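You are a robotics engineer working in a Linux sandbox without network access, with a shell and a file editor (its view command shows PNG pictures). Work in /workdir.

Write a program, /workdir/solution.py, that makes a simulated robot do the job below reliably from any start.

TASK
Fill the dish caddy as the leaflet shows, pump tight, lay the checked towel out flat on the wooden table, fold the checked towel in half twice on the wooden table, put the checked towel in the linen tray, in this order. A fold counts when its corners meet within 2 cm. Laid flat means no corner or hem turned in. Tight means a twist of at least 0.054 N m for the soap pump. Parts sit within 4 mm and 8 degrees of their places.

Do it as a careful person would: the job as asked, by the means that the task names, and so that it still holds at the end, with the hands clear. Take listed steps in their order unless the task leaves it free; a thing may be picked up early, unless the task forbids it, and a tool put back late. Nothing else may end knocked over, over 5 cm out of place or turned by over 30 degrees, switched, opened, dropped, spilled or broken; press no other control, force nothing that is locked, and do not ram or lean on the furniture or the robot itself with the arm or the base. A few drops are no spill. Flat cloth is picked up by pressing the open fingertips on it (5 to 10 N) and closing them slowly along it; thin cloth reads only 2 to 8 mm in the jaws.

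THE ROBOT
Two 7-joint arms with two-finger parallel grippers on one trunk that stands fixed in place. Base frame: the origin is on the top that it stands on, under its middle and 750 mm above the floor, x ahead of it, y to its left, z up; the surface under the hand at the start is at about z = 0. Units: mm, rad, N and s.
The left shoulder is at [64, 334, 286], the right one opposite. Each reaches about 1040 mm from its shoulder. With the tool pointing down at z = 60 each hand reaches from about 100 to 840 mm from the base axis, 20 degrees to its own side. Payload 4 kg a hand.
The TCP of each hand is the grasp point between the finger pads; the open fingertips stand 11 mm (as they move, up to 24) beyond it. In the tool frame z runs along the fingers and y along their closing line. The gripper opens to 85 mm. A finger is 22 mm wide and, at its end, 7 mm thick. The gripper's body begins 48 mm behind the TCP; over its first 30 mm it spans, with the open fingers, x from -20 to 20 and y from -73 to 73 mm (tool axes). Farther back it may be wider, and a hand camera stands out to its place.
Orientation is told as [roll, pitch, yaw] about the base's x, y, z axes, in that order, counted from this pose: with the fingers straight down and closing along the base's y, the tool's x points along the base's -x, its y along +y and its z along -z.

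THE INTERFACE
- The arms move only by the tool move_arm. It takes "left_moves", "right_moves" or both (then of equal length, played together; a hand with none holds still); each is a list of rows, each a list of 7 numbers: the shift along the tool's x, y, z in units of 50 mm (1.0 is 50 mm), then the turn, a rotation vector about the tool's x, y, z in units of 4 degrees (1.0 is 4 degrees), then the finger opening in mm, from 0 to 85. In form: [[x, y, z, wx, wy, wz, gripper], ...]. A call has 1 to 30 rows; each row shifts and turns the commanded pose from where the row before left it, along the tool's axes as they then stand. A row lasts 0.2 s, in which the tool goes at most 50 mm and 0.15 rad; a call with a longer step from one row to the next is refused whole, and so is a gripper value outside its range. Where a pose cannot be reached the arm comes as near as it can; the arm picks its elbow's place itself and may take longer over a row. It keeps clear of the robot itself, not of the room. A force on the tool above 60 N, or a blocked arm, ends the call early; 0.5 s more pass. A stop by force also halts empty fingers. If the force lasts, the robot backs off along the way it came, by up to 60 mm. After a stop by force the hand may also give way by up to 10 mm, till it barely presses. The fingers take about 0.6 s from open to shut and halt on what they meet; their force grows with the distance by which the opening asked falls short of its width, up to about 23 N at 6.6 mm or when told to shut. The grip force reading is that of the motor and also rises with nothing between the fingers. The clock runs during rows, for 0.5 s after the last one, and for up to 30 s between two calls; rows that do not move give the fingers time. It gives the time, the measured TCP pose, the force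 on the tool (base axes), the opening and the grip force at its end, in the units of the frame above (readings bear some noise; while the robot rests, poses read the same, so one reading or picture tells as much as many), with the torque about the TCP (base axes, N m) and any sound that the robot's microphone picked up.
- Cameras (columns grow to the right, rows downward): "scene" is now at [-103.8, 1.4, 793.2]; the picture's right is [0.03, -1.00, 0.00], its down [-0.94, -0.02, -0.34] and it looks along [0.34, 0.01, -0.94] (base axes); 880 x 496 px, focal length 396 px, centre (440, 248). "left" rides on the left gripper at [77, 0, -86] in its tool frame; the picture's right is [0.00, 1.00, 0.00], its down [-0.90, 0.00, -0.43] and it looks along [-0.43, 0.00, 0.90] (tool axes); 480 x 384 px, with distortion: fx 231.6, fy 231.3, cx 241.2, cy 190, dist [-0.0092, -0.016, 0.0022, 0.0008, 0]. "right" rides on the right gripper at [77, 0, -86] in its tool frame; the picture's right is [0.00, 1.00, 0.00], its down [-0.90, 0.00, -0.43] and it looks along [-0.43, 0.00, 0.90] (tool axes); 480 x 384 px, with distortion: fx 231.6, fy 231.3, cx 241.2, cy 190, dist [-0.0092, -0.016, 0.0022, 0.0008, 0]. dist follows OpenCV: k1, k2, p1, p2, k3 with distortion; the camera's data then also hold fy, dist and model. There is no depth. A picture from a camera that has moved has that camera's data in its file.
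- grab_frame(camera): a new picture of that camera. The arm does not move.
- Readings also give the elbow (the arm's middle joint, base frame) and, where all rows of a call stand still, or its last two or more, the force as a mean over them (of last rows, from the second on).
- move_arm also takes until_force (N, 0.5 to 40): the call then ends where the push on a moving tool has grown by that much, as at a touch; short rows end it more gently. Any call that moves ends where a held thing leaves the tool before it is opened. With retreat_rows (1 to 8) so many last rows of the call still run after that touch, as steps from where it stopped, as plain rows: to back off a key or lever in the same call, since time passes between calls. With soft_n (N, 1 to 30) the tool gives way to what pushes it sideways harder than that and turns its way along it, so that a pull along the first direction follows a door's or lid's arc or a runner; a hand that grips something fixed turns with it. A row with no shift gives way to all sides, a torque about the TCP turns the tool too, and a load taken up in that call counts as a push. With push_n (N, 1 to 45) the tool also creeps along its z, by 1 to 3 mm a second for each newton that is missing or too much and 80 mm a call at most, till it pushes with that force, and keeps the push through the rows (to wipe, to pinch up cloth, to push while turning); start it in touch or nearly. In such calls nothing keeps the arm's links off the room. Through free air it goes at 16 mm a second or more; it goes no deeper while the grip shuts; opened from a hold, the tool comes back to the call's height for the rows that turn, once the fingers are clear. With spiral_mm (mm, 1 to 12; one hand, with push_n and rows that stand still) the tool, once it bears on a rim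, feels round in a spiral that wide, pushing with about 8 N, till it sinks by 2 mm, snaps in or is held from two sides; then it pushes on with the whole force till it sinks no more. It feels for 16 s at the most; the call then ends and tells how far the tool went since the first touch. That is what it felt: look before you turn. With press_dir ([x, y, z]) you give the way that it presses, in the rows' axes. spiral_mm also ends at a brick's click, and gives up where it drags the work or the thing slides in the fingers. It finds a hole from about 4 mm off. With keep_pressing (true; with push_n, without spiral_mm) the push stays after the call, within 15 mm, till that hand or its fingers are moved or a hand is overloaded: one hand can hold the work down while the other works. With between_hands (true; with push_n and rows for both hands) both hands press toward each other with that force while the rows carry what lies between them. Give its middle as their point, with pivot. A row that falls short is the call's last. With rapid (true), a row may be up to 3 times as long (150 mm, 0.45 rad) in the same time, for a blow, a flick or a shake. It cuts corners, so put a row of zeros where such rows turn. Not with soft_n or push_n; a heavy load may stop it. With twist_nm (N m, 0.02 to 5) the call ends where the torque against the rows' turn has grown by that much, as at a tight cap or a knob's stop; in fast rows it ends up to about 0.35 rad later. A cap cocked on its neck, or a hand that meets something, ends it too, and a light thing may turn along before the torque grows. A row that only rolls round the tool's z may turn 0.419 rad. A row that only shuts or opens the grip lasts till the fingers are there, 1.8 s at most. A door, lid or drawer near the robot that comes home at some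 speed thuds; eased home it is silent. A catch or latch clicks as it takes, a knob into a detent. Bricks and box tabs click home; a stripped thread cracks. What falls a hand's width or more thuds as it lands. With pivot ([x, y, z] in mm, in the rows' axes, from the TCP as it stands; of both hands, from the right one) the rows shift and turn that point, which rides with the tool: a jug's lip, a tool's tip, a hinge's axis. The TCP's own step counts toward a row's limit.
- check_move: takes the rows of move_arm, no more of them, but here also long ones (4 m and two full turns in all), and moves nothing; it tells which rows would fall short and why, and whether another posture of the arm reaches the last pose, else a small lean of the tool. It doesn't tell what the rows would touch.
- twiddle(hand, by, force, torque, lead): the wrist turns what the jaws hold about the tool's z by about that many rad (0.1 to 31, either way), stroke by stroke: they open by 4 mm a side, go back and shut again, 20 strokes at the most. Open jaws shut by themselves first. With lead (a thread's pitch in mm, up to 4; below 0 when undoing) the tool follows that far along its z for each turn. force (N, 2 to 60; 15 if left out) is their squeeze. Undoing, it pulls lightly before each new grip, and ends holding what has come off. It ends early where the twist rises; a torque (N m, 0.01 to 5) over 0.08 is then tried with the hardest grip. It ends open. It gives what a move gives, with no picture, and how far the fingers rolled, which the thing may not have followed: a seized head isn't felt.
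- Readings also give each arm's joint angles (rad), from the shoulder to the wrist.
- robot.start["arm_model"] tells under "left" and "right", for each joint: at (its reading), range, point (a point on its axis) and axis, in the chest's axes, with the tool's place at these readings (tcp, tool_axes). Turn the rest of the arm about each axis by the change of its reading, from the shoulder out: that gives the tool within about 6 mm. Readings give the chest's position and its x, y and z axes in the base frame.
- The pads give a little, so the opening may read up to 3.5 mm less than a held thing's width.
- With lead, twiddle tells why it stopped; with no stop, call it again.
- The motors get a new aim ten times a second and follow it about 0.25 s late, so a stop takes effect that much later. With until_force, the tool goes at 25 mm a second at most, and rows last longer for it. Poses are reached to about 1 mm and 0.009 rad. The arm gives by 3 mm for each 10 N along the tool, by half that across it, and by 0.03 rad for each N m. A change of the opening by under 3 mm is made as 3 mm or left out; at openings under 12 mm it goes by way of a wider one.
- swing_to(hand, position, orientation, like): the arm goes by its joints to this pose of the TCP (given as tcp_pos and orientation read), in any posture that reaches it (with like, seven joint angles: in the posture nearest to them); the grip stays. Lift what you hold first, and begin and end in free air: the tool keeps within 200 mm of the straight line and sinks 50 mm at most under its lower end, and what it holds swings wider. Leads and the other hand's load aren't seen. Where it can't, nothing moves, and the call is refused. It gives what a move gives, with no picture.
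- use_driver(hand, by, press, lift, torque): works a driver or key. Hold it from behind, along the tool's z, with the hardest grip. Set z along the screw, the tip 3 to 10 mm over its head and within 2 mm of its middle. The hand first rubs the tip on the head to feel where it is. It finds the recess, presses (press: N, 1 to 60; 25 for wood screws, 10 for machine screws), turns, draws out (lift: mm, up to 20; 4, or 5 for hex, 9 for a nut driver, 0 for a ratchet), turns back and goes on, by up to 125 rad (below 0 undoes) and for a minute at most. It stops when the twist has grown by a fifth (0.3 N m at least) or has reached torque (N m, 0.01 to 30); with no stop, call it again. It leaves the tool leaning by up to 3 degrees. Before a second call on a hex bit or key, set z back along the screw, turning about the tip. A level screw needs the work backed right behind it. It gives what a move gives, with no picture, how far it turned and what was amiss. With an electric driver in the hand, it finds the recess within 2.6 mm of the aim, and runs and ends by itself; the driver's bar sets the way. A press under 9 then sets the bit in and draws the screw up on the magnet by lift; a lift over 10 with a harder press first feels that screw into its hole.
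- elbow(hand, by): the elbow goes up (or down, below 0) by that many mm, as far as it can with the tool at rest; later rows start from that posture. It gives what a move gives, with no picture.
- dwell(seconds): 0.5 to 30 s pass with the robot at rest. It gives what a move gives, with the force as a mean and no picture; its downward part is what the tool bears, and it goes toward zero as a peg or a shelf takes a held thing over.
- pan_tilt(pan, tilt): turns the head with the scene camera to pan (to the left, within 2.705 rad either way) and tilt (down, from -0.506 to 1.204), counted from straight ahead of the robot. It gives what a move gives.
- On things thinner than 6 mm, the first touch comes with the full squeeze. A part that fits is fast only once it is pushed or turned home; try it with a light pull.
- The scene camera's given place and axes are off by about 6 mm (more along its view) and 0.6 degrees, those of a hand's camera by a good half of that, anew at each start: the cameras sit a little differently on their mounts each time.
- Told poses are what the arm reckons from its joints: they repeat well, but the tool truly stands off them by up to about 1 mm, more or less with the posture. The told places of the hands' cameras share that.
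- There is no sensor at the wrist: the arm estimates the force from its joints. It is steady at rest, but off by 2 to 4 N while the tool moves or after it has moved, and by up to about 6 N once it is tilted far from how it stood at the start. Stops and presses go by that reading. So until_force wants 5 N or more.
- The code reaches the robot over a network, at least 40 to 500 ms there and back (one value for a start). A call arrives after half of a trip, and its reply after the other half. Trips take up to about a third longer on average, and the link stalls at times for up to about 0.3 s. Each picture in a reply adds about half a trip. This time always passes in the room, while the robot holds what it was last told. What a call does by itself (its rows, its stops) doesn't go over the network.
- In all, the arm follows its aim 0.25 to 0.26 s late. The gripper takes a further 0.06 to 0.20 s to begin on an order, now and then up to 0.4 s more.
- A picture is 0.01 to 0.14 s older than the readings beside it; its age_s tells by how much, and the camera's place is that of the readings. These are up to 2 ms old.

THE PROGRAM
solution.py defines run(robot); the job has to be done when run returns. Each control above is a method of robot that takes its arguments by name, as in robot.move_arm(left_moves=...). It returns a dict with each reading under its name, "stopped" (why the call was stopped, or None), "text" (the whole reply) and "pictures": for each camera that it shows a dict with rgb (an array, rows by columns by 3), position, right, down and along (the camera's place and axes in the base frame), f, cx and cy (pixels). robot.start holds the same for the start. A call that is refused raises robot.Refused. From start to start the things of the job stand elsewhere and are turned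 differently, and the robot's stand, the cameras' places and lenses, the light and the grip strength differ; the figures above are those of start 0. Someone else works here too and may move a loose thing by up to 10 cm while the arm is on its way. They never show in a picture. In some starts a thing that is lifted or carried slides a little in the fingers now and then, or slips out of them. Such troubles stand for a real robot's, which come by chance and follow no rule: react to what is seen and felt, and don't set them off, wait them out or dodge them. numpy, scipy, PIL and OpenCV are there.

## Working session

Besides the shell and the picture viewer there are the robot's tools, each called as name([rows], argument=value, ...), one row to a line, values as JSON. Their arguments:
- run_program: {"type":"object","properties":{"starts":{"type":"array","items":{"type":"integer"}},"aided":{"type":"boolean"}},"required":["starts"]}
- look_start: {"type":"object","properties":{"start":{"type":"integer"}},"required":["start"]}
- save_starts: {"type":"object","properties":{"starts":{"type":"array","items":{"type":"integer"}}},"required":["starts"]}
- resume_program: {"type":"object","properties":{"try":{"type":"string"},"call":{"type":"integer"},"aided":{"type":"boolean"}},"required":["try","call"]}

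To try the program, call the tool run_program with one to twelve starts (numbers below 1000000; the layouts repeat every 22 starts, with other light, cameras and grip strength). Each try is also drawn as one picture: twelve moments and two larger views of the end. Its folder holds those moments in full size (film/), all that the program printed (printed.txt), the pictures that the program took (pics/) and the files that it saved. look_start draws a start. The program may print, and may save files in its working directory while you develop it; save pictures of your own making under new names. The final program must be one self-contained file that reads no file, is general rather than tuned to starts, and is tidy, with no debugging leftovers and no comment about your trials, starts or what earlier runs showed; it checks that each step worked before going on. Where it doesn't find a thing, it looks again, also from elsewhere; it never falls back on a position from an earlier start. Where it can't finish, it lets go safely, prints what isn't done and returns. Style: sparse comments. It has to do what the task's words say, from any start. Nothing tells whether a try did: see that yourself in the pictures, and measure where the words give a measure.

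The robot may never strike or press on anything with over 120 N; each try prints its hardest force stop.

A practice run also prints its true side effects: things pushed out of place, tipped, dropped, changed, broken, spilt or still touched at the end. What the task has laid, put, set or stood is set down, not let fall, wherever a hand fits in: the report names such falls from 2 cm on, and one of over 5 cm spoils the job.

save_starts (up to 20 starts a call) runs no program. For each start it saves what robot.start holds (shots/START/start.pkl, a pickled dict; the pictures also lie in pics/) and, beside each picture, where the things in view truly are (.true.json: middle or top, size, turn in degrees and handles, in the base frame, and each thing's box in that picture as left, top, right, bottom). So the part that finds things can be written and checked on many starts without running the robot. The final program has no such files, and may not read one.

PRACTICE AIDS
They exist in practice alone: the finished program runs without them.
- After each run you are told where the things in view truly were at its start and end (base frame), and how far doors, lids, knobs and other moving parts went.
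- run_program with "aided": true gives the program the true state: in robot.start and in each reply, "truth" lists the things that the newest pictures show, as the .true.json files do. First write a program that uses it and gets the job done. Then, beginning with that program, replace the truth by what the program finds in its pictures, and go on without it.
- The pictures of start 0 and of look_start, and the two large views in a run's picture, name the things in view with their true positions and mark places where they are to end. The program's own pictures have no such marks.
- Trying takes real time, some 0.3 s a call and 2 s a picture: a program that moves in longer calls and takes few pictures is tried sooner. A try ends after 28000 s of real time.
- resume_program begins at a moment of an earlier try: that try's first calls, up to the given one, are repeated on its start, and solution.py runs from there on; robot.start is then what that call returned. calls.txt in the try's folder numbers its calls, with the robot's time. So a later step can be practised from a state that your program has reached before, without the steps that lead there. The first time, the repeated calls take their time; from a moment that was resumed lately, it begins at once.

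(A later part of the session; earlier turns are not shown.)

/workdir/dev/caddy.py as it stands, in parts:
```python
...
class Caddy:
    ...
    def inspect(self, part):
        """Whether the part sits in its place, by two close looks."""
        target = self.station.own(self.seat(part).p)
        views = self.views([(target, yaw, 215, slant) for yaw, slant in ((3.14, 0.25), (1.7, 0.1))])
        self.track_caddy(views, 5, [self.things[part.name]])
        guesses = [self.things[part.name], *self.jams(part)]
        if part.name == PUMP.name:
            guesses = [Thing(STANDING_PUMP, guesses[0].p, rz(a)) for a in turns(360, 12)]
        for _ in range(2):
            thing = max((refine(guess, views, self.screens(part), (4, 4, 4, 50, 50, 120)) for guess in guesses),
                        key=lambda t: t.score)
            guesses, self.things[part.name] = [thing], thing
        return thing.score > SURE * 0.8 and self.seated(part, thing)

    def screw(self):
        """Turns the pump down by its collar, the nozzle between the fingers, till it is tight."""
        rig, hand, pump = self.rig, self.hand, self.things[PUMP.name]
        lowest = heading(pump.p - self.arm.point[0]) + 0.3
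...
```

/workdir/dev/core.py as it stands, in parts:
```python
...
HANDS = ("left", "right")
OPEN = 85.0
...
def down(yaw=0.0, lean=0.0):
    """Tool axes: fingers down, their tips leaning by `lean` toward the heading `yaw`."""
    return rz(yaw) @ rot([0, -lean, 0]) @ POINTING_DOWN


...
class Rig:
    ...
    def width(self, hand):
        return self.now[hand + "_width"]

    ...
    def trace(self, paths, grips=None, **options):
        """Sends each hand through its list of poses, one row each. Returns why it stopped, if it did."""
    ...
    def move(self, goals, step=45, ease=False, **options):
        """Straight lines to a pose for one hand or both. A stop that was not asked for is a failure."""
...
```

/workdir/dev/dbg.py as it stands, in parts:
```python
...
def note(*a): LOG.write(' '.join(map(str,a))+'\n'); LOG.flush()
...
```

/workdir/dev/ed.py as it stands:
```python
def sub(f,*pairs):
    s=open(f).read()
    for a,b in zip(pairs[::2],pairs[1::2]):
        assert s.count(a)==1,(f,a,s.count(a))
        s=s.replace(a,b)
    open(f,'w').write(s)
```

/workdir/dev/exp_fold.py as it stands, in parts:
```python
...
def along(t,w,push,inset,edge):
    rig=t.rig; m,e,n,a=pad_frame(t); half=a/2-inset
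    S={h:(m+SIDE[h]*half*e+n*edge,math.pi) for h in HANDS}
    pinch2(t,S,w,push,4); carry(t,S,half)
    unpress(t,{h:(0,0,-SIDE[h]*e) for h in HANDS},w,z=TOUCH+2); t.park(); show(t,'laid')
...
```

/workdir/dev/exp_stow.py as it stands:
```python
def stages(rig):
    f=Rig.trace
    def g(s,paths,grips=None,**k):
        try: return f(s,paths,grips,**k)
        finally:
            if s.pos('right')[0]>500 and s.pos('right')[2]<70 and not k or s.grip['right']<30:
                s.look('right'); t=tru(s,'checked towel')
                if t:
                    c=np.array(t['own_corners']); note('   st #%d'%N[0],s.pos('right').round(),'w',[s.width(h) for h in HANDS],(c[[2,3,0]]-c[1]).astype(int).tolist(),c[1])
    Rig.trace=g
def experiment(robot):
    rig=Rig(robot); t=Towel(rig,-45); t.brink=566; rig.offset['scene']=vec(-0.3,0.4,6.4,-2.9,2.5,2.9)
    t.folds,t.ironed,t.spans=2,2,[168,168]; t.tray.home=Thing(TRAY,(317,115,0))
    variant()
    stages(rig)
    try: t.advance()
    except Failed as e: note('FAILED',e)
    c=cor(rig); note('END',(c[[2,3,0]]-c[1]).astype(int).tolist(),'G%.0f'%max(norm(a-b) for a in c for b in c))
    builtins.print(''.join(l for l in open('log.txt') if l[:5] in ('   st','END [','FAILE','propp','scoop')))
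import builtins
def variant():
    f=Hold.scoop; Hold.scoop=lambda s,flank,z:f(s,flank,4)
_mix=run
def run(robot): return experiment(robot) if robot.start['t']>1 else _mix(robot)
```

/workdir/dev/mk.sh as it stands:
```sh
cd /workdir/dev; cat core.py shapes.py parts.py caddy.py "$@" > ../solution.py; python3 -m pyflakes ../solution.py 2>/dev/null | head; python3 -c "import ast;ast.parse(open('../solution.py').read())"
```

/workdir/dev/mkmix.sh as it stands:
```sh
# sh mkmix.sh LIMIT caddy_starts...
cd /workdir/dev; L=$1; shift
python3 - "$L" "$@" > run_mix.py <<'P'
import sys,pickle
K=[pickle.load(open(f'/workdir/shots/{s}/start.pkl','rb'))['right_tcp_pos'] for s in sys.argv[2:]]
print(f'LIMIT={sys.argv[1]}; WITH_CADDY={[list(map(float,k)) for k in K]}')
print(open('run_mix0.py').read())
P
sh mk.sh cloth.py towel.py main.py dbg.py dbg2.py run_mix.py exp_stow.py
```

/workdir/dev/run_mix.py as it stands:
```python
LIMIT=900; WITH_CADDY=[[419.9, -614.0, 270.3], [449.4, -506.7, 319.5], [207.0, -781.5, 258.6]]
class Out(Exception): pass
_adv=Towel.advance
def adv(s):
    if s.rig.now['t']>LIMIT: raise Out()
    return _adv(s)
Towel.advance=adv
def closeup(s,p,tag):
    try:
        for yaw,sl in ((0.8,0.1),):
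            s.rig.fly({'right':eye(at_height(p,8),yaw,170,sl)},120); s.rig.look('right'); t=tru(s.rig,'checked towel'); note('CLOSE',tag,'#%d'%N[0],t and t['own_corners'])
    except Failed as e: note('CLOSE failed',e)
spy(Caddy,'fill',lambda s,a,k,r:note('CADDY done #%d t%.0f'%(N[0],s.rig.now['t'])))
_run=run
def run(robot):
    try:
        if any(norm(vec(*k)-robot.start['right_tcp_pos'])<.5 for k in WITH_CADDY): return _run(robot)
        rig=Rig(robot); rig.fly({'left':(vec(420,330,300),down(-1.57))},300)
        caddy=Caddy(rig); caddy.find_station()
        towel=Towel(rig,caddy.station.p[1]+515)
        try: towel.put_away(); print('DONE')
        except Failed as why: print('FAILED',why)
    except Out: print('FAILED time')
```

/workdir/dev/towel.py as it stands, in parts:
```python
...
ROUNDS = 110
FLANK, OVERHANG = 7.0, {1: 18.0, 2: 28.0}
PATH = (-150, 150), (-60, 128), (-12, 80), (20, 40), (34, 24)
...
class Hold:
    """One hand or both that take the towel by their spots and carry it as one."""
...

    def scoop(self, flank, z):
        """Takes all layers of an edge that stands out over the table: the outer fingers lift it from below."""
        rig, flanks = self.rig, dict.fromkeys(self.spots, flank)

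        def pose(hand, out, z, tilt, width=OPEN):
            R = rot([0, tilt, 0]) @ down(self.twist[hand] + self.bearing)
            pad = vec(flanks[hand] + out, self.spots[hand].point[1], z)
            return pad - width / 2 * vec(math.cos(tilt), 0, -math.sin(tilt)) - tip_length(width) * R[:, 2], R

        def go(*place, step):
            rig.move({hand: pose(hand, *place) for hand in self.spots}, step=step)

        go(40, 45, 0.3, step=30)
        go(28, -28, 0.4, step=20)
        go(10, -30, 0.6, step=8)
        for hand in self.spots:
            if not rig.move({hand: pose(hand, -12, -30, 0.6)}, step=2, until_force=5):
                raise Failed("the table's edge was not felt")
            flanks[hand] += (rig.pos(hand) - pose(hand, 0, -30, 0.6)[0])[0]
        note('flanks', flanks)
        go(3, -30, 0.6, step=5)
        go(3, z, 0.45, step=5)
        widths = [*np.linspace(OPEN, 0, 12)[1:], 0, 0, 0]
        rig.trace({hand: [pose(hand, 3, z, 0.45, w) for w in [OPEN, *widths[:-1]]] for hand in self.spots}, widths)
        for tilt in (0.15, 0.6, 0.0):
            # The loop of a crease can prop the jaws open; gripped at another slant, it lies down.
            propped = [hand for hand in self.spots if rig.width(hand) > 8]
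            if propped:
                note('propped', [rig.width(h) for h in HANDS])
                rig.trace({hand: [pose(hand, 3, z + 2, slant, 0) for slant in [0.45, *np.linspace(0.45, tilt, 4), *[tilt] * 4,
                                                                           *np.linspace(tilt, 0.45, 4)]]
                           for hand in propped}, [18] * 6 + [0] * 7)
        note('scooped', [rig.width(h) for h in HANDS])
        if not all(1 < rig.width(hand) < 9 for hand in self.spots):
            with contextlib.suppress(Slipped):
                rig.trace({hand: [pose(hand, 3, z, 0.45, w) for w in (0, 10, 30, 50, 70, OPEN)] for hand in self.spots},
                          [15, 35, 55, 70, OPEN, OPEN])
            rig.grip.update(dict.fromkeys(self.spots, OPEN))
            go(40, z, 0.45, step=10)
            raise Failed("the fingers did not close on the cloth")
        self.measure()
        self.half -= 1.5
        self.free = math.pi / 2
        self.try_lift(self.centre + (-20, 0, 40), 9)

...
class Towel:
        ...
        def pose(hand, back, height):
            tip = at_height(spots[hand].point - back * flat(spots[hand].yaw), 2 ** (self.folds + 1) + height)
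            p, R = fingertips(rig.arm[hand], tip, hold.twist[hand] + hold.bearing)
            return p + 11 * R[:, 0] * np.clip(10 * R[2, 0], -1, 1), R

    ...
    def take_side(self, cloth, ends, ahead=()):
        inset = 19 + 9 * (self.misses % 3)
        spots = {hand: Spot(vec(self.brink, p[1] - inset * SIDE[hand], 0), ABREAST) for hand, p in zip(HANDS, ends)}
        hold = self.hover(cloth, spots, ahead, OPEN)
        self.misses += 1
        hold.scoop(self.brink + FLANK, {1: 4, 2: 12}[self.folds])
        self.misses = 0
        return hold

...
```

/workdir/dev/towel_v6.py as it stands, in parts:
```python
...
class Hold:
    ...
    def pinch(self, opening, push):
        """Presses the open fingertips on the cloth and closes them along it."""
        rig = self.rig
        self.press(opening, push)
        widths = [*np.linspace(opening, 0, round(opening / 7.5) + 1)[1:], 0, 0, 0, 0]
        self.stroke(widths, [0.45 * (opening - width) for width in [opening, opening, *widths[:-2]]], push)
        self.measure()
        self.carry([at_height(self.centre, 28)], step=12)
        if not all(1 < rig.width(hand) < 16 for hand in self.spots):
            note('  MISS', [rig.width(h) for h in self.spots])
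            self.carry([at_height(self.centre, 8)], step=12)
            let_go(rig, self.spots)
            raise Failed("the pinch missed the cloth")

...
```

View /workdir/out/a.png

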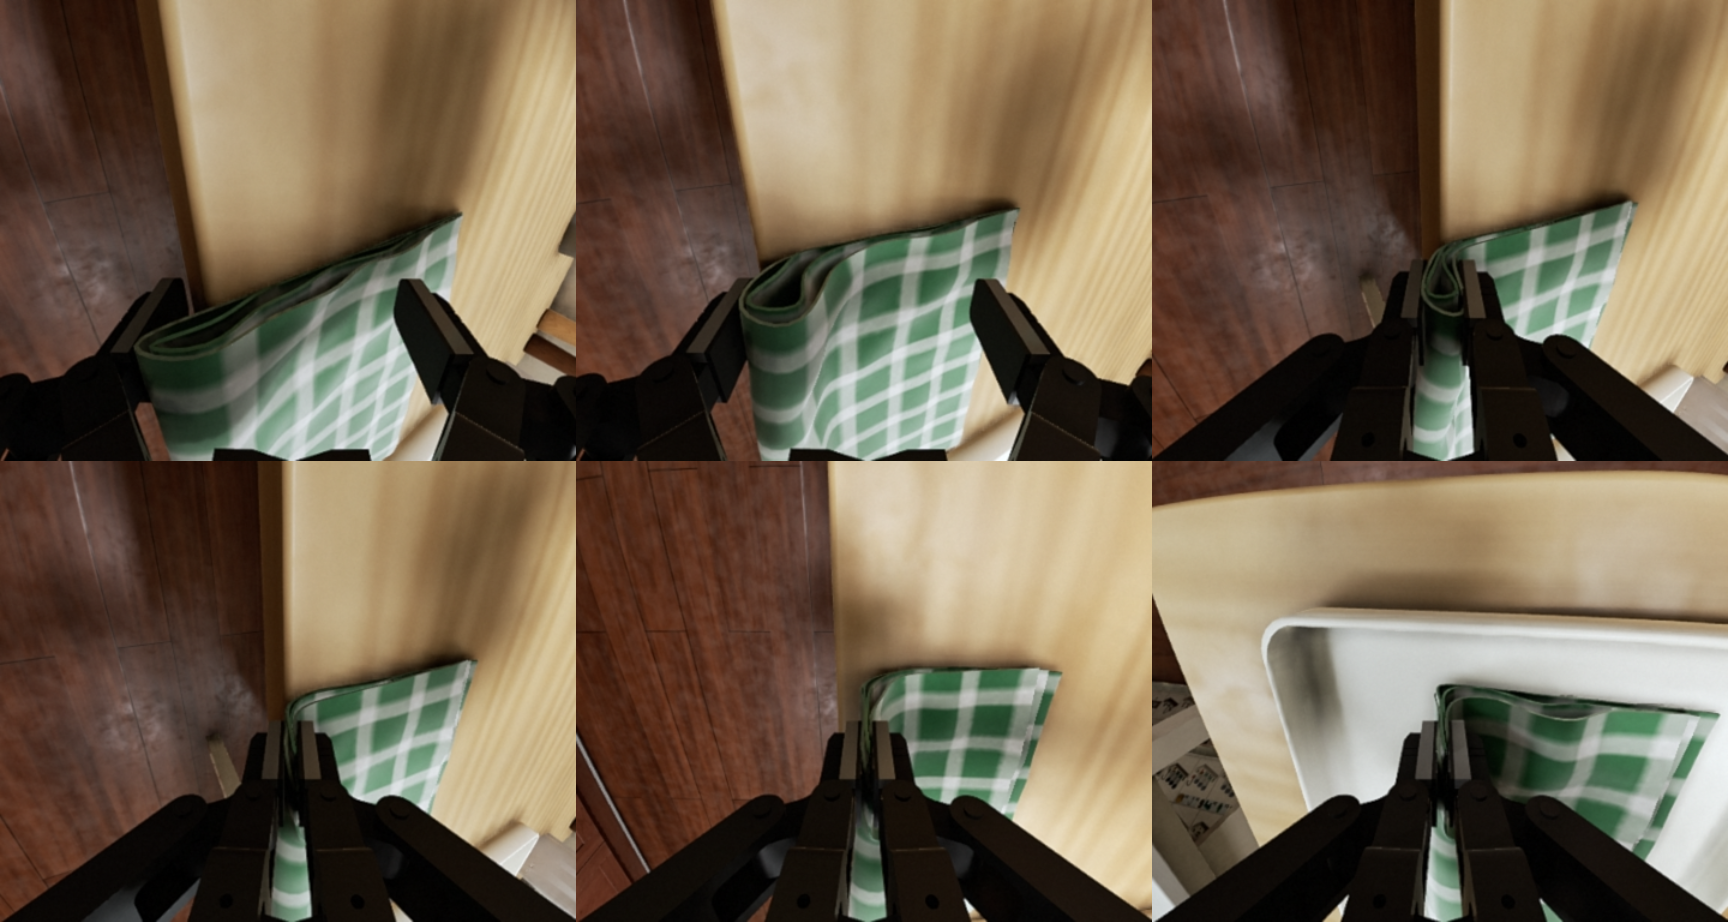

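```bash
cd /workdir/dev; cp towel.py towel_v9.py; cp core.py core_v1.py; cat > e_.py <<'P'
from ed import sub
sub('towel.py','''    def scoop(self, flank, z):
        """Takes all layers of an edge that stands out over the table: the outer fingers lift it from below."""
''','''    def scoop(self, flank, out, z):
        """Takes all layers of an edge that stands out over the table: the outer fingers lift it from below.

        They bring it in over the table before the jaws shut, which would else draw the top layer along.
        """
''',
'''        go(3, z, 0.45, step=5)
        widths''','''        go(3, 4, 0.5, step=5)
        go(out, z, 0.45, step=5)
        widths''',
'''[pose(hand, 3, z, 0.45, w) for w in [OPEN, *widths[:-1]]]''','''[pose(hand, out, z, 0.45, w) for w in [OPEN, *widths[:-1]]]''',
'''pose(hand, 3, z + 2, slant, 0)''','''pose(hand, out, z, slant, 0)''',
'''[pose(hand, 3, z, 0.45, w) for w in (0, 10''','''[pose(hand, out, z, 0.45, w) for w in (0, 10''',
'''{1: 4, 2: 12}[self.folds])''','''*BITE[self.folds])''',
'''FLANK, OVERHANG = 7.0, {1: 18.0, 2: 28.0}''','''FLANK, OVERHANG, BITE = 7.0, {1: 18.0, 2: 28.0}, {1: (-14, 11), 2: (-20, 15)}''')
P
python3 e_.py; python3 - <<'P'
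s=open('exp_stow.py').read()
s=s.replace("    f=Hold.scoop; Hold.scoop=lambda s,flank,z:f(s,flank,4)","    pass")
open('exp_stow.py','w').write(s)
P
sh mkmix.sh 900 31 21 35
```

```text
(no output)
```

resume_program(try="102_start29", call=263, aided=true)

```text
start 29: the program ran to its end; ended at 784 s after 33 calls; force stops 0; side effects: towel tray was pushed out of place; picture: runs/105_start29/film.png
truly, at the start (base frame, mm): drip cup middle [481.0, -604.0, 23.0], turned 128.0 degrees; palm brush middle [471.0, -479.0, 41.0], turned 126.0 degrees; dish sponge middle [387.0, -635.0, 34.0], turned 90.0 degrees; soap flask middle [395.0, -549.0, 57.0], turned 123.0 degrees; soap pump middle [361.0, -460.0, 28.0], turned 107.0 degrees; checked towel middle [275.0, -228.0, 19.0], its own corners [[319.0, -322.0, 1.0], [369.0, -229.0, 22.0], [141.0, -181.0, 1.0], [156.0, -148.0, 20.0]], 22% lying open; wooden table top [165.0, -230.0, 0.0], turned -90.0 degrees; towel tray top [317.0, 117.0, 4.0], turned 115.0 degrees; caddy board middle [365.0, -560.0, 35.0], turned 90.0 degrees; dish caddy middle [260.0, -560.0, 22.0], turned 90.0 degrees; linen tray middle [317.0, 117.0, 14.0], turned 115.0 degrees
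truly, at the end (base frame, mm): drip cup middle [481.0, -604.0, 23.0], turned 128.0 degrees; dish sponge middle [387.0, -635.0, 34.0], turned 90.0 degrees; soap flask middle [395.0, -549.0, 57.0], turned 123.0 degrees; soap pump middle [361.0, -460.0, 28.0], turned 107.0 degrees; checked towel middle [500.0, -3.0, 4.0], its own corners [[426.0, -125.0, 6.0], [419.0, -120.0, 1.0], [418.0, -122.0, 3.0], [424.0, -123.0, 4.0]], 25% lying open; wooden table top [165.0, -230.0, 0.0], turned -90.0 degrees; towel tray top [370.0, 257.0, 4.0], turned 90.0 degrees; linen tray middle [370.0, 257.0, 14.0], turned 90.0 degrees
   st #2 [ 460. -515.  289.] w [84.8, 0.0] [[-1, -3, 2], [5, -3, 3], [6, -4, 5]] [ 428. -117.    1.]
   st #8 [ 576. -107.   68.] w [85.2, 85.2] [[-1, -3, 2], [5, -3, 3], [6, -4, 5]] [ 428. -117.    1.]
   st #10 [ 566. -106.   -1.] w [85.2, 85.2] [[-1, -3, 2], [5, -3, 3], [6, -4, 5]] [ 428. -117.    1.]
   st #12 [ 554. -106.    2.] w [84.8, 85.2] [[-1, -3, 2], [5, -3, 3], [6, -4, 5]] [ 428. -117.    1.]
   st #16 [ 546. -106.    3.] w [84.8, 85.2] [[-1, -3, 2], [5, -3, 3], [6, -4, 5]] [ 428. -117.    1.]
   st #18 [ 544. -106.   34.] w [84.8, 85.2] [[-1, -3, 2], [5, -3, 3], [6, -4, 5]] [ 428. -117.    1.]
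   st #20 [ 519. -106.   43.] w [85.2, 85.2] [[-2, -2, 2], [4, -3, 3], [6, -4, 5]] [ 428. -117.    1.]
   st #22 [ 563. -106.   37.] w [4.0, 12.4] [[-1, -2, 2], [5, -3, 3], [6, -4, 4]] [ 418. -119.    1.]
propped [4.0, 12.4]
   st #24 [ 562. -106.   36.] w [4.0, 12.0] [[-1, -2, 2], [5, -3, 3], [7, -5, 4]] [ 418. -119.    1.]
propped [4.0, 12.0]
   st #26 [ 563. -106.   36.] w [4.0, 12.0] [[-1, -2, 2], [5, -3, 3], [7, -5, 4]] [ 418. -119.    1.]
propped [4.0, 12.0]
   st #28 [ 563. -107.   36.] w [4.0, 12.0] [[-1, -2, 2], [5, -3, 3], [6, -5, 4]] [ 419. -120.    1.]
scooped [4.0, 12.0]
   st #30 [ 518. -106.   44.] w [85.2, 85.2] [[-1, -2, 2], [5, -3, 3], [6, -5, 4]] [ 419. -120.    1.]
   st #32 [ 579. -106.   43.] w [85.2, 85.2] [[-1, -2, 2], [5, -3, 3], [7, -5, 5]] [ 419. -120.    1.]
FAILED the fingers did not close on the cloth
END [[-1, -2, 2], [5, -3, 3], [7, -5, 5]] G10
```

```bash
cd /workdir; ls runs/105_start29/pics | grep png | tr '\n' ' '; cat > dev/six.py <<'P'
import cv2,numpy as np,sys,glob
run=sys.argv[1]; ims=[cv2.imread(glob.glob(f'/workdir/runs/{run}/pics/{int(k):03d}_*.png')[0]) for k in sys.argv[2:]]
ims=[cv2.resize(i[110:384,90:400],None,fx=1.8,fy=1.8) for i in ims]
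while len(ims)%3: ims.append(ims[0]*0)
cv2.imwrite('/workdir/out/a.png',np.vstack([np.hstack(ims[i:i+3]) for i in range(0,len(ims),3)]))
P
python3 dev/six.py 105_start29 329 331 333 335 337 339
```

```text
313_right.png 314_scene.png 317_scene.png 319_right.png 321_right.png 323_right.png 327_right.png 329_right.png 331_right.png 333_right.png 335_right.png 337_right.png 340_right.png 342_right.png 344_right.png 345_scene.png Traceback (most recent call last):
  File "/workdir/dev/six.py", line 2, in <module>
    run=sys.argv[1]; ims=[cv2.imread(glob.glob(f'/workdir/runs/{run}/pics/{int(k):03d}_*.png')[0]) for k in sys.argv[2:]]
                                     ~~~~~~~~~~~~~~~~~~~~~~~~~~~~~~~~~~~~~~~~~~~~~~~~~~~~~~~~~^^^
IndexError: list index out of range
```

View /workdir/out/a.png

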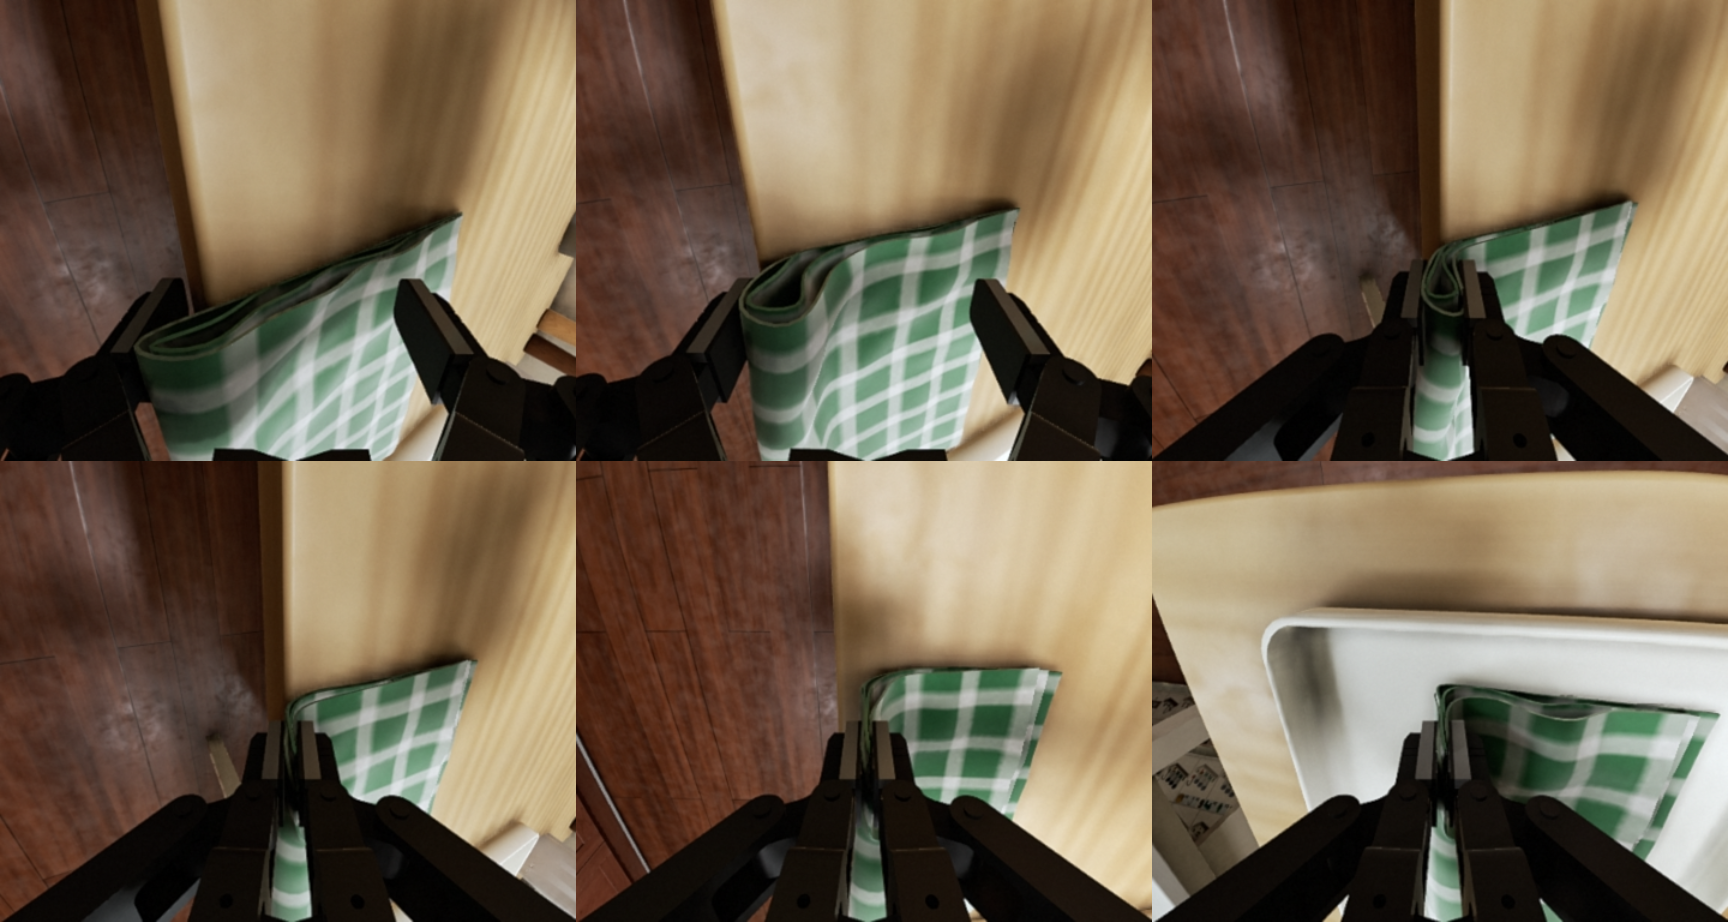

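```bash
cd /workdir; python3 dev/six.py 105_start29 329 331 333 335 337 340
```

```text
(no output)
```

View /workdir/out/a.png

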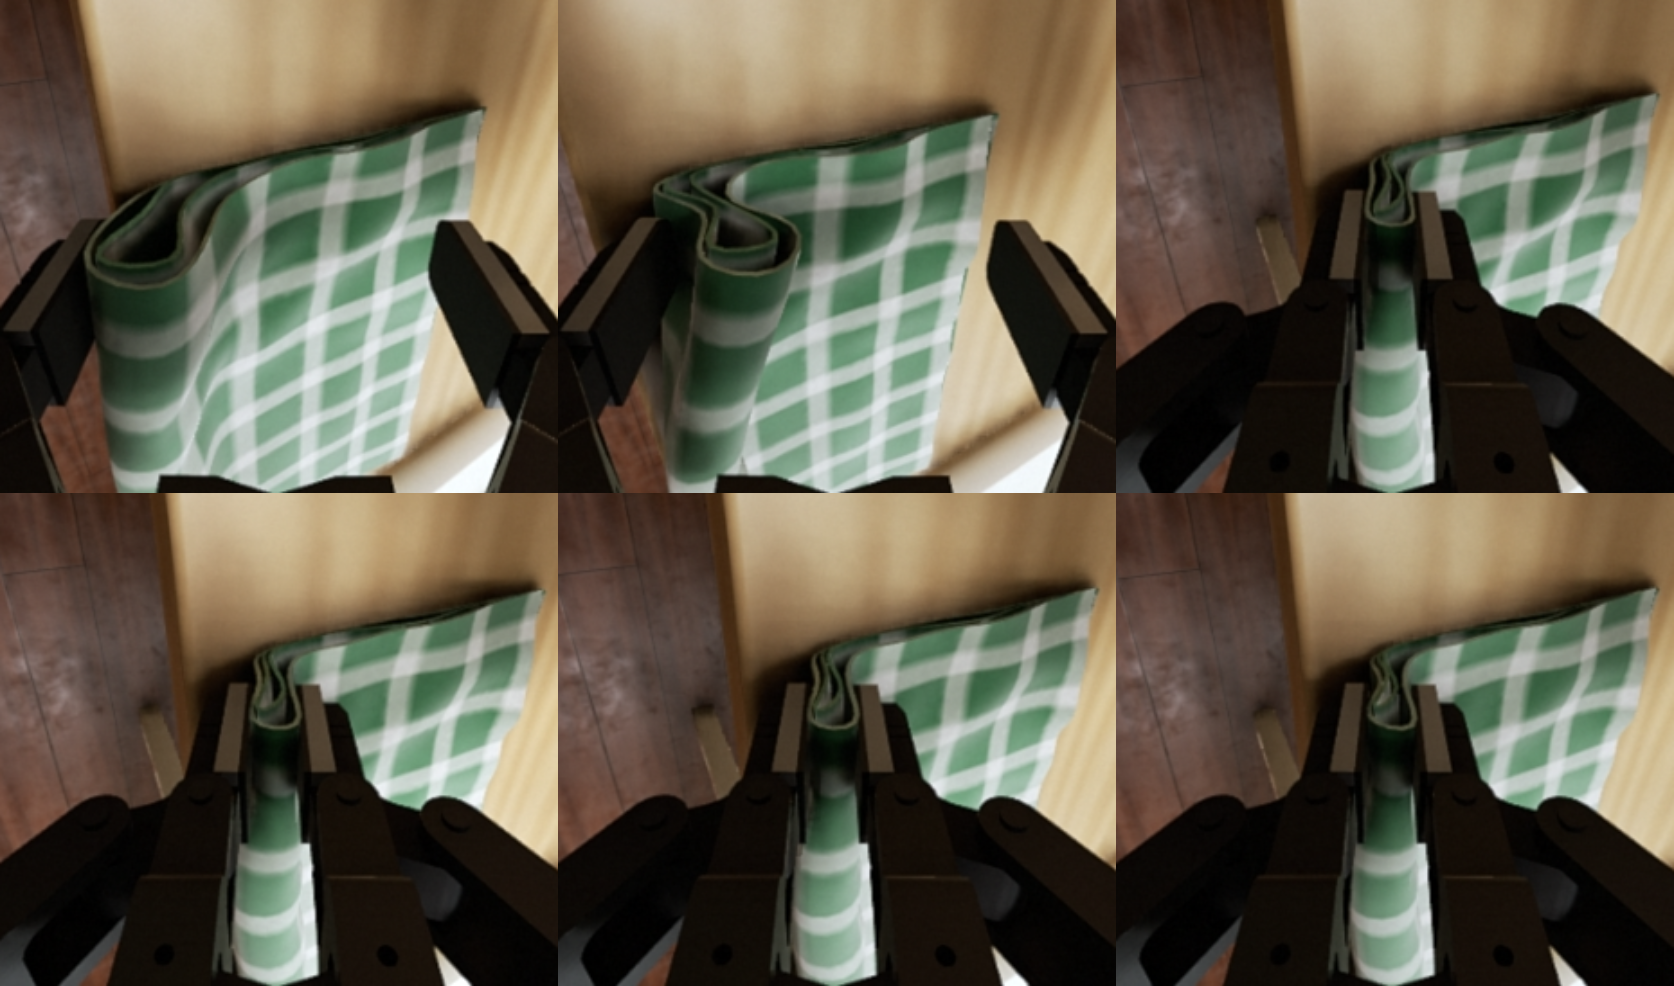

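```bash
cd /workdir/dev; cat > e_.py <<'P'
from ed import sub
sub('towel.py','''        for tilt in (0.15, 0.6, 0.0):
            # The loop of a crease can prop the jaws open; gripped at another slant, it lies down.
            propped = [hand for hand in self.spots if rig.width(hand) > 8]
            if propped:
                note('propped', [rig.width(h) for h in HANDS])
                rig.trace({hand: [pose(hand, out, z, slant, 0) for slant in [0.45, *np.linspace(0.45, tilt, 4), *[tilt] * 4,
                                                                           *np.linspace(tilt, 0.45, 4)]]
                           for hand in propped}, [18] * 6 + [0] * 7)
''','',
'if not all(1 < rig.width(hand) < 9 for hand in self.spots):','if not all(1 < rig.width(hand) < 16 for hand in self.spots):',
'(-20, 0, 40), 9)','(-20, 0, 40), 16)',
'{1: (-14, 11), 2: (-20, 15)}','{1: (-9, 11), 2: (-11, 14)}')
P
python3 e_.py; sh mkmix.sh 900 31 21 35
```

```text
(no output)
```

resume_program(try="102_start29", call=263, aided=true)

```text
start 29: the program ran to its end; ended at 790 s after 35 calls; force stops 0; side effects: towel tray was pushed out of place; picture: runs/106_start29/film.png
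truly, at the start (base frame, mm): drip cup middle [481.0, -604.0, 23.0], turned 128.0 degrees; palm brush middle [471.0, -479.0, 41.0], turned 126.0 degrees; dish sponge middle [387.0, -635.0, 34.0], turned 90.0 degrees; soap flask middle [395.0, -549.0, 57.0], turned 123.0 degrees; soap pump middle [361.0, -460.0, 28.0], turned 107.0 degrees; checked towel middle [275.0, -228.0, 19.0], its own corners [[319.0, -322.0, 1.0], [369.0, -229.0, 22.0], [141.0, -181.0, 1.0], [156.0, -148.0, 20.0]], 22% lying open; wooden table top [165.0, -230.0, 0.0], turned -90.0 degrees; towel tray top [317.0, 117.0, 4.0], turned 115.0 degrees; caddy board middle [365.0, -560.0, 35.0], turned 90.0 degrees; dish caddy middle [260.0, -560.0, 22.0], turned 90.0 degrees; linen tray middle [317.0, 117.0, 14.0], turned 115.0 degrees
truly, at the end (base frame, mm): drip cup middle [481.0, -604.0, 23.0], turned 128.0 degrees; palm brush middle [471.0, -479.0, 41.0], turned 126.0 degrees; dish sponge middle [387.0, -635.0, 34.0], turned 90.0 degrees; soap flask middle [395.0, -549.0, 57.0], turned 123.0 degrees; soap pump middle [361.0, -460.0, 28.0], turned 107.0 degrees; checked towel middle [343.0, 216.0, 16.0], its own corners [[492.0, 160.0, 5.0], [474.0, 149.0, 8.0], [335.0, 74.0, 1.0], [315.0, 77.0, 11.0]], 31% lying open; wooden table top [165.0, -230.0, 0.0], turned -90.0 degrees; towel tray top [370.0, 257.0, 4.0], turned 90.0 degrees; linen tray middle [370.0, 257.0, 14.0], turned 90.0 degrees
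   st #2 [ 460. -515.  289.] w [84.8, 0.0] [[-1, -3, 2], [5, -3, 3], [6, -4, 5]] [ 428. -117.    1.]
   st #8 [ 576. -105.   69.] w [85.2, 85.2] [[-1, -3, 2], [5, -3, 3], [6, -4, 5]] [ 428. -117.    1.]
   st #10 [ 566. -107.   -2.] w [85.2, 85.2] [[-1, -3, 2], [4, -3, 3], [6, -4, 5]] [ 428. -117.    1.]
   st #12 [ 554. -106.    3.] w [84.8, 85.2] [[-1, -3, 2], [4, -3, 3], [6, -4, 5]] [ 428. -117.    1.]
   st #16 [ 547. -106.    3.] w [85.2, 85.2] [[-1, -3, 2], [4, -3, 3], [6, -4, 5]] [ 428. -117.    1.]
   st #18 [ 543. -105.   34.] w [85.2, 85.2] [[-2, -3, 2], [4, -3, 3], [6, -4, 5]] [ 428. -117.    1.]
   st #20 [ 528. -106.   42.] w [85.2, 85.2] [[-2, -3, 2], [4, -3, 3], [6, -4, 5]] [ 428. -117.    1.]
   st #22 [ 572. -106.   36.] w [4.0, 12.0] [[-2, -3, 2], [4, -3, 3], [6, -5, 4]] [ 426. -118.    1.]
scooped [4.0, 12.0]
   st #24 [ 542. -105.   78.] w [4.0, 12.0] [[-2, -2, 2], [4, -3, 3], [5, -4, 4]] [ 426. -118.    1.]
   st #26 [ 486. -104.  220.] w [4.0, 12.0] [[-16, 80, -45], [-32, 91, -45], [-13, -9, 17]] [ 490. -108.   46.]
   st #28 [472. 107. 220.] w [4.0, 12.0] [[-97, -34, -46], [-109, -48, -46], [8, -16, 16]] [478. 116.  47.]
   st #30 [473. 285.  49.] w [4.0, 12.0] [[-139, -75, -7], [-159, -72, 4], [18, 12, -3]] [474. 149.   8.]
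   st #32 [472. 285.  49.] w [26.0, 26.0] [[-139, -75, -7], [-159, -72, 3], [18, 12, -3]] [474. 149.   8.]
   st #34 [472. 286. 118.] w [26.0, 26.0] [[-139, -75, -7], [-159, -72, 3], [18, 11, -3]] [474. 149.   8.]
END [[-139, -75, -7], [-159, -72, 3], [18, 11, -3]] G196
```

```bash
cd /workdir; python3 dev/six.py 106_start29 $(ls runs/106_start29/pics | grep right.png | cut -c1-3 | tail -9 | head -8)
```

```text
(no output)
```

View /workdir/out/a.png

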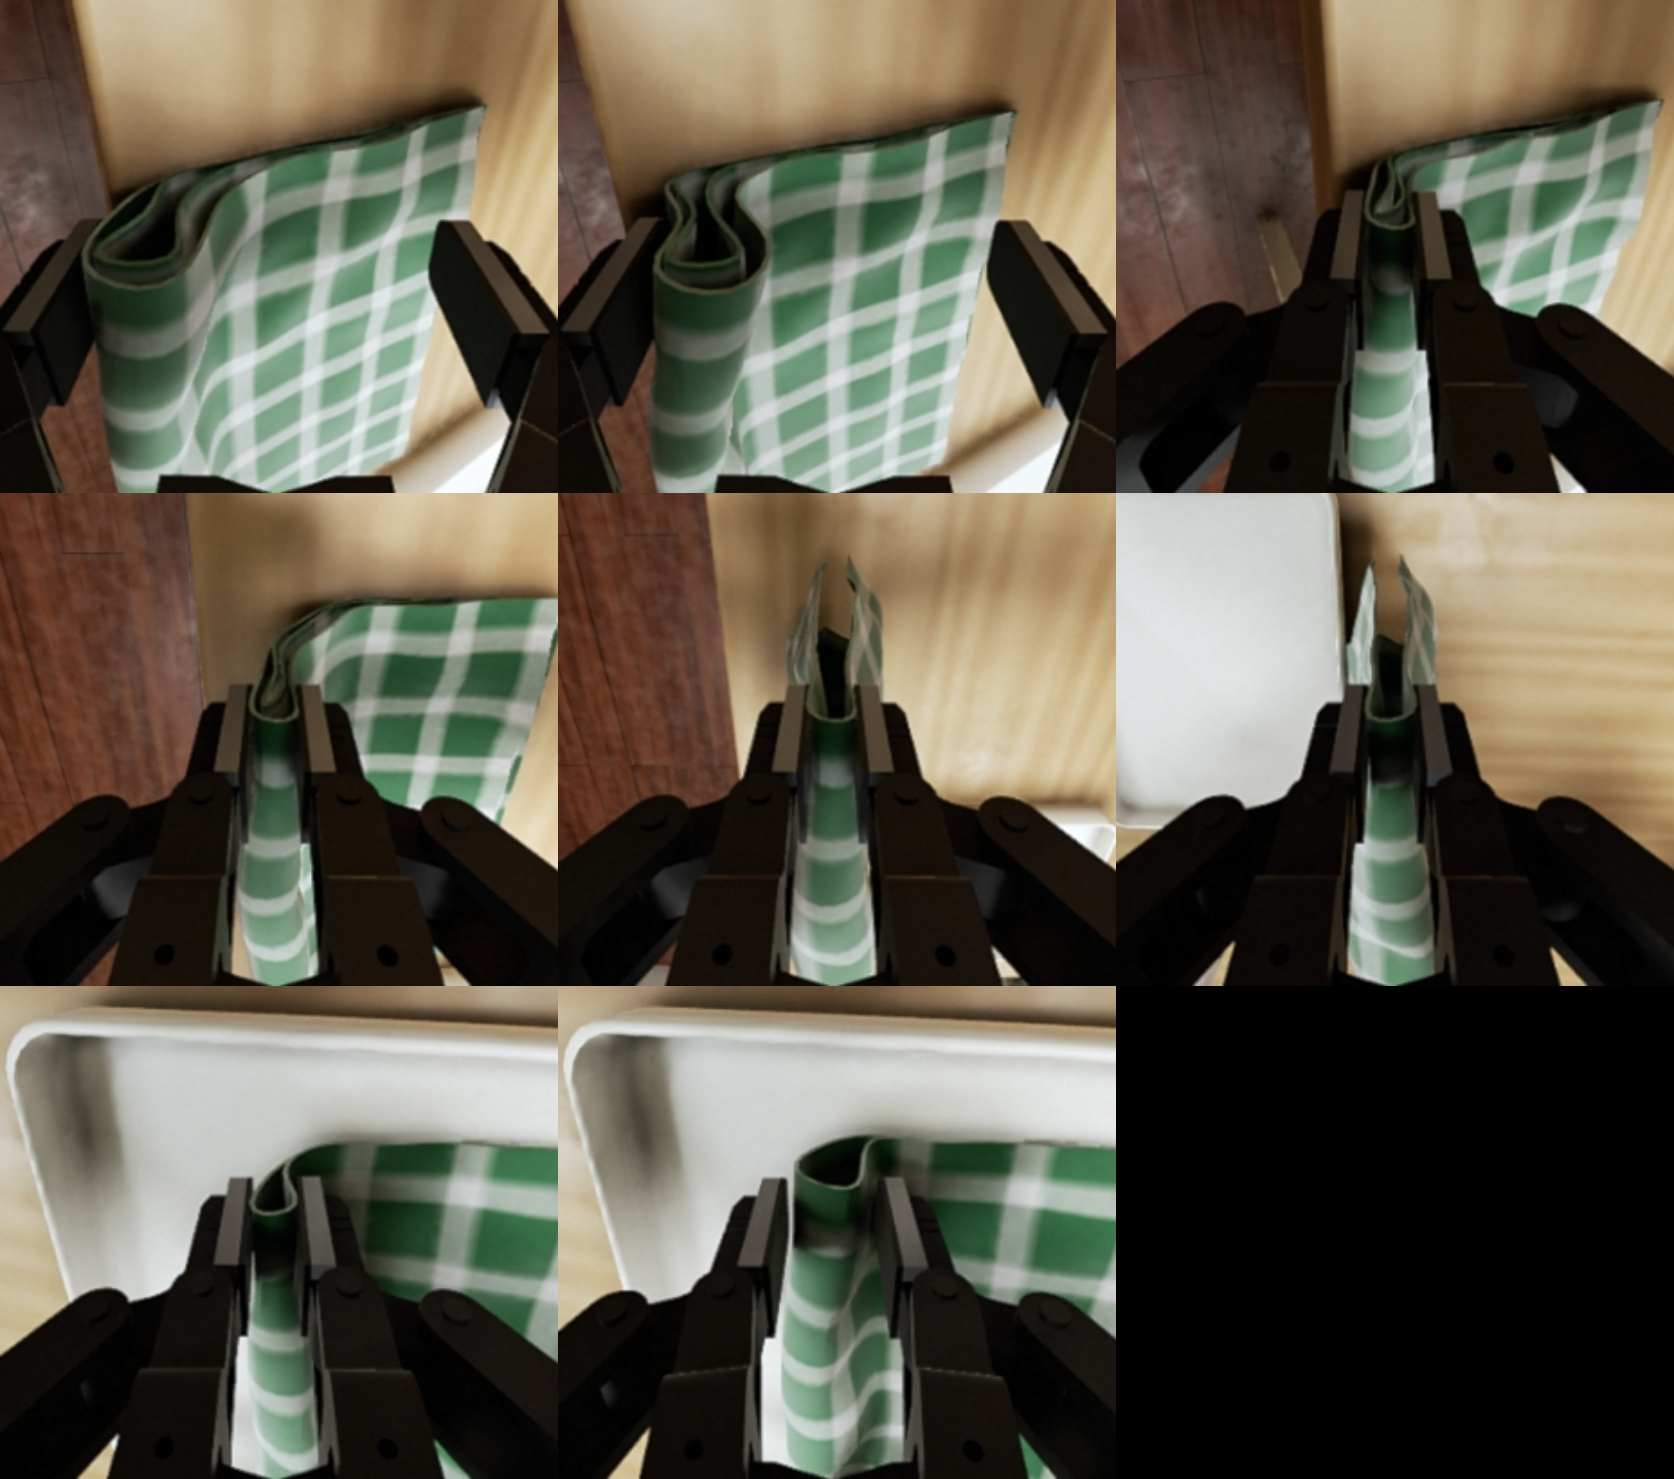

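```bash
cd /workdir/dev; cat > e_.py <<'P'
from ed import sub
sub('towel.py','''        go(3, -30, 0.6, step=5)
        go(3, 4, 0.5, step=5)
''','''        go(14, -46, 0.45, step=8)
        go(3, -46, 0.45, step=5)
        go(3, 4, 0.45, step=5)
''',
'if not all(1 < rig.width(hand) < 16 for hand in self.spots):','if not all(1 < rig.width(hand) < 9 for hand in self.spots):',
'(-20, 0, 40), 16)','(-20, 0, 40), 9)',
'{1: (-9, 11), 2: (-11, 14)}','{1: (-9, 11), 2: (-20, 12)}')
P
python3 e_.py; sh mkmix.sh 900 31 21 35
```

```text
(no output)
```

resume_program(try="102_start29", call=263, aided=true)

```text
start 29: the program ran to its end; ended at 755 s after 19 calls; force stops 0; side effects: towel tray was pushed out of place; green towel is still touched; picture: runs/107_start29/film.png
truly, at the start (base frame, mm): drip cup middle [481.0, -604.0, 23.0], turned 128.0 degrees; palm brush middle [471.0, -479.0, 41.0], turned 126.0 degrees; dish sponge middle [387.0, -635.0, 34.0], turned 90.0 degrees; soap flask middle [395.0, -549.0, 57.0], turned 123.0 degrees; soap pump middle [361.0, -460.0, 28.0], turned 107.0 degrees; checked towel middle [275.0, -228.0, 19.0], its own corners [[319.0, -322.0, 1.0], [369.0, -229.0, 22.0], [141.0, -181.0, 1.0], [156.0, -148.0, 20.0]], 22% lying open; wooden table top [165.0, -230.0, 0.0], turned -90.0 degrees; towel tray top [317.0, 117.0, 4.0], turned 115.0 degrees; caddy board middle [365.0, -560.0, 35.0], turned 90.0 degrees; dish caddy middle [260.0, -560.0, 22.0], turned 90.0 degrees; linen tray middle [317.0, 117.0, 14.0], turned 115.0 degrees
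truly, at the end (base frame, mm): drip cup middle [481.0, -604.0, 23.0], turned 128.0 degrees; dish sponge middle [387.0, -635.0, 34.0], turned 90.0 degrees; soap flask middle [395.0, -549.0, 57.0], turned 123.0 degrees; soap pump middle [361.0, -460.0, 28.0], turned 107.0 degrees; checked towel middle [515.0, -2.0, 3.0], its own corners [[440.0, -122.0, 6.0], [433.0, -118.0, 1.0], [432.0, -120.0, 3.0], [438.0, -121.0, 4.0]], 26% lying open; wooden table top [165.0, -230.0, 0.0], turned -90.0 degrees; towel tray top [370.0, 257.0, 4.0], turned 90.0 degrees; linen tray middle [370.0, 257.0, 14.0], turned 90.0 degrees
   st #2 [ 460. -515.  289.] w [84.8, 0.0] [[-1, -3, 2], [5, -3, 3], [6, -4, 5]] [ 428. -117.    1.]
   st #8 [ 575. -106.   68.] w [85.2, 85.2] [[-1, -3, 2], [5, -3, 3], [6, -4, 5]] [ 428. -117.    1.]
   st #10 [ 566. -106.   -1.] w [85.2, 85.2] [[-1, -3, 2], [5, -3, 3], [6, -4, 5]] [ 428. -117.    1.]
   st #12 [ 554. -106.    2.] w [84.8, 85.2] [[-1, -3, 2], [5, -3, 3], [6, -4, 5]] [ 428. -117.    1.]
   st #16 [ 553. -105.   -7.] w [85.6, 85.6] [[-1, -2, 2], [5, -3, 3], [7, -4, 6]] [ 433. -118.    1.]
   st #18 [ 547. -105.   -7.] w [86.8, 86.8] [[-1, -2, 2], [5, -3, 3], [7, -4, 5]] [ 433. -118.    1.]
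FAILED the right hand fell short of its goal
END [[-1, -2, 2], [5, -3, 3], [7, -4, 5]] G9
```

```bash
cd /workdir; python3 dev/six.py 107_start29 $(ls runs/107_start29/pics | grep right.png | cut -c1-3 | tail -n +6 | head -9)
```

```text
(no output)
```

View /workdir/out/a.png

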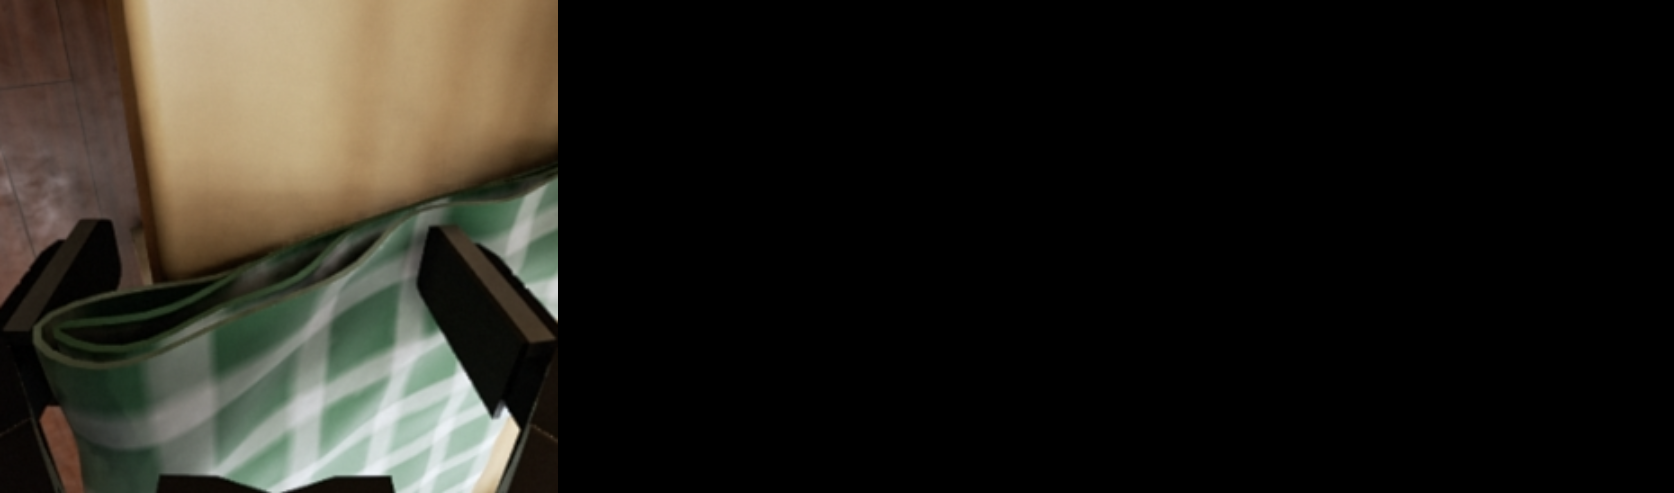

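```bash
cd /workdir/dev; cat > e_.py <<'P'
from ed import sub
sub('towel.py','''        go(14, -46, 0.45, step=8)
        go(3, -46, 0.45, step=5)
        go(3, 4, 0.45, step=5)
''','''        go(3, -30, 0.6, step=5)
        go(3, 4, 0.5, step=5)
''',
'''        note('scooped',''','''        for _ in range(2):
            # The loop of a crease can prop the jaws open: it is then taken in deeper, behind the pads.
            propped = [hand for hand in self.spots if rig.width(hand) > 8]
            if propped:
                note('propped', [rig.width(h) for h in HANDS])
                rig.move({hand: pose(hand, out - 8, z + 10, 0.25, 0) for hand in self.spots}, step=4)
                rig.trace({hand: [pose(hand, out - 8 - deeper / 4, z + 10 - deeper, 0.25, 0) for deeper in (0, 0, 0, 5, 10, *[15] * 7)]
                           for hand in propped}, [26] * 7 + [13, 0, 0, 0, 0])
        note('scooped',''',
'{1: (-9, 11), 2: (-20, 12)}','{1: (-9, 11), 2: (-11, 14)}')
P
python3 e_.py; sh mkmix.sh 900 31 21 35
```

```text
(no output)
```

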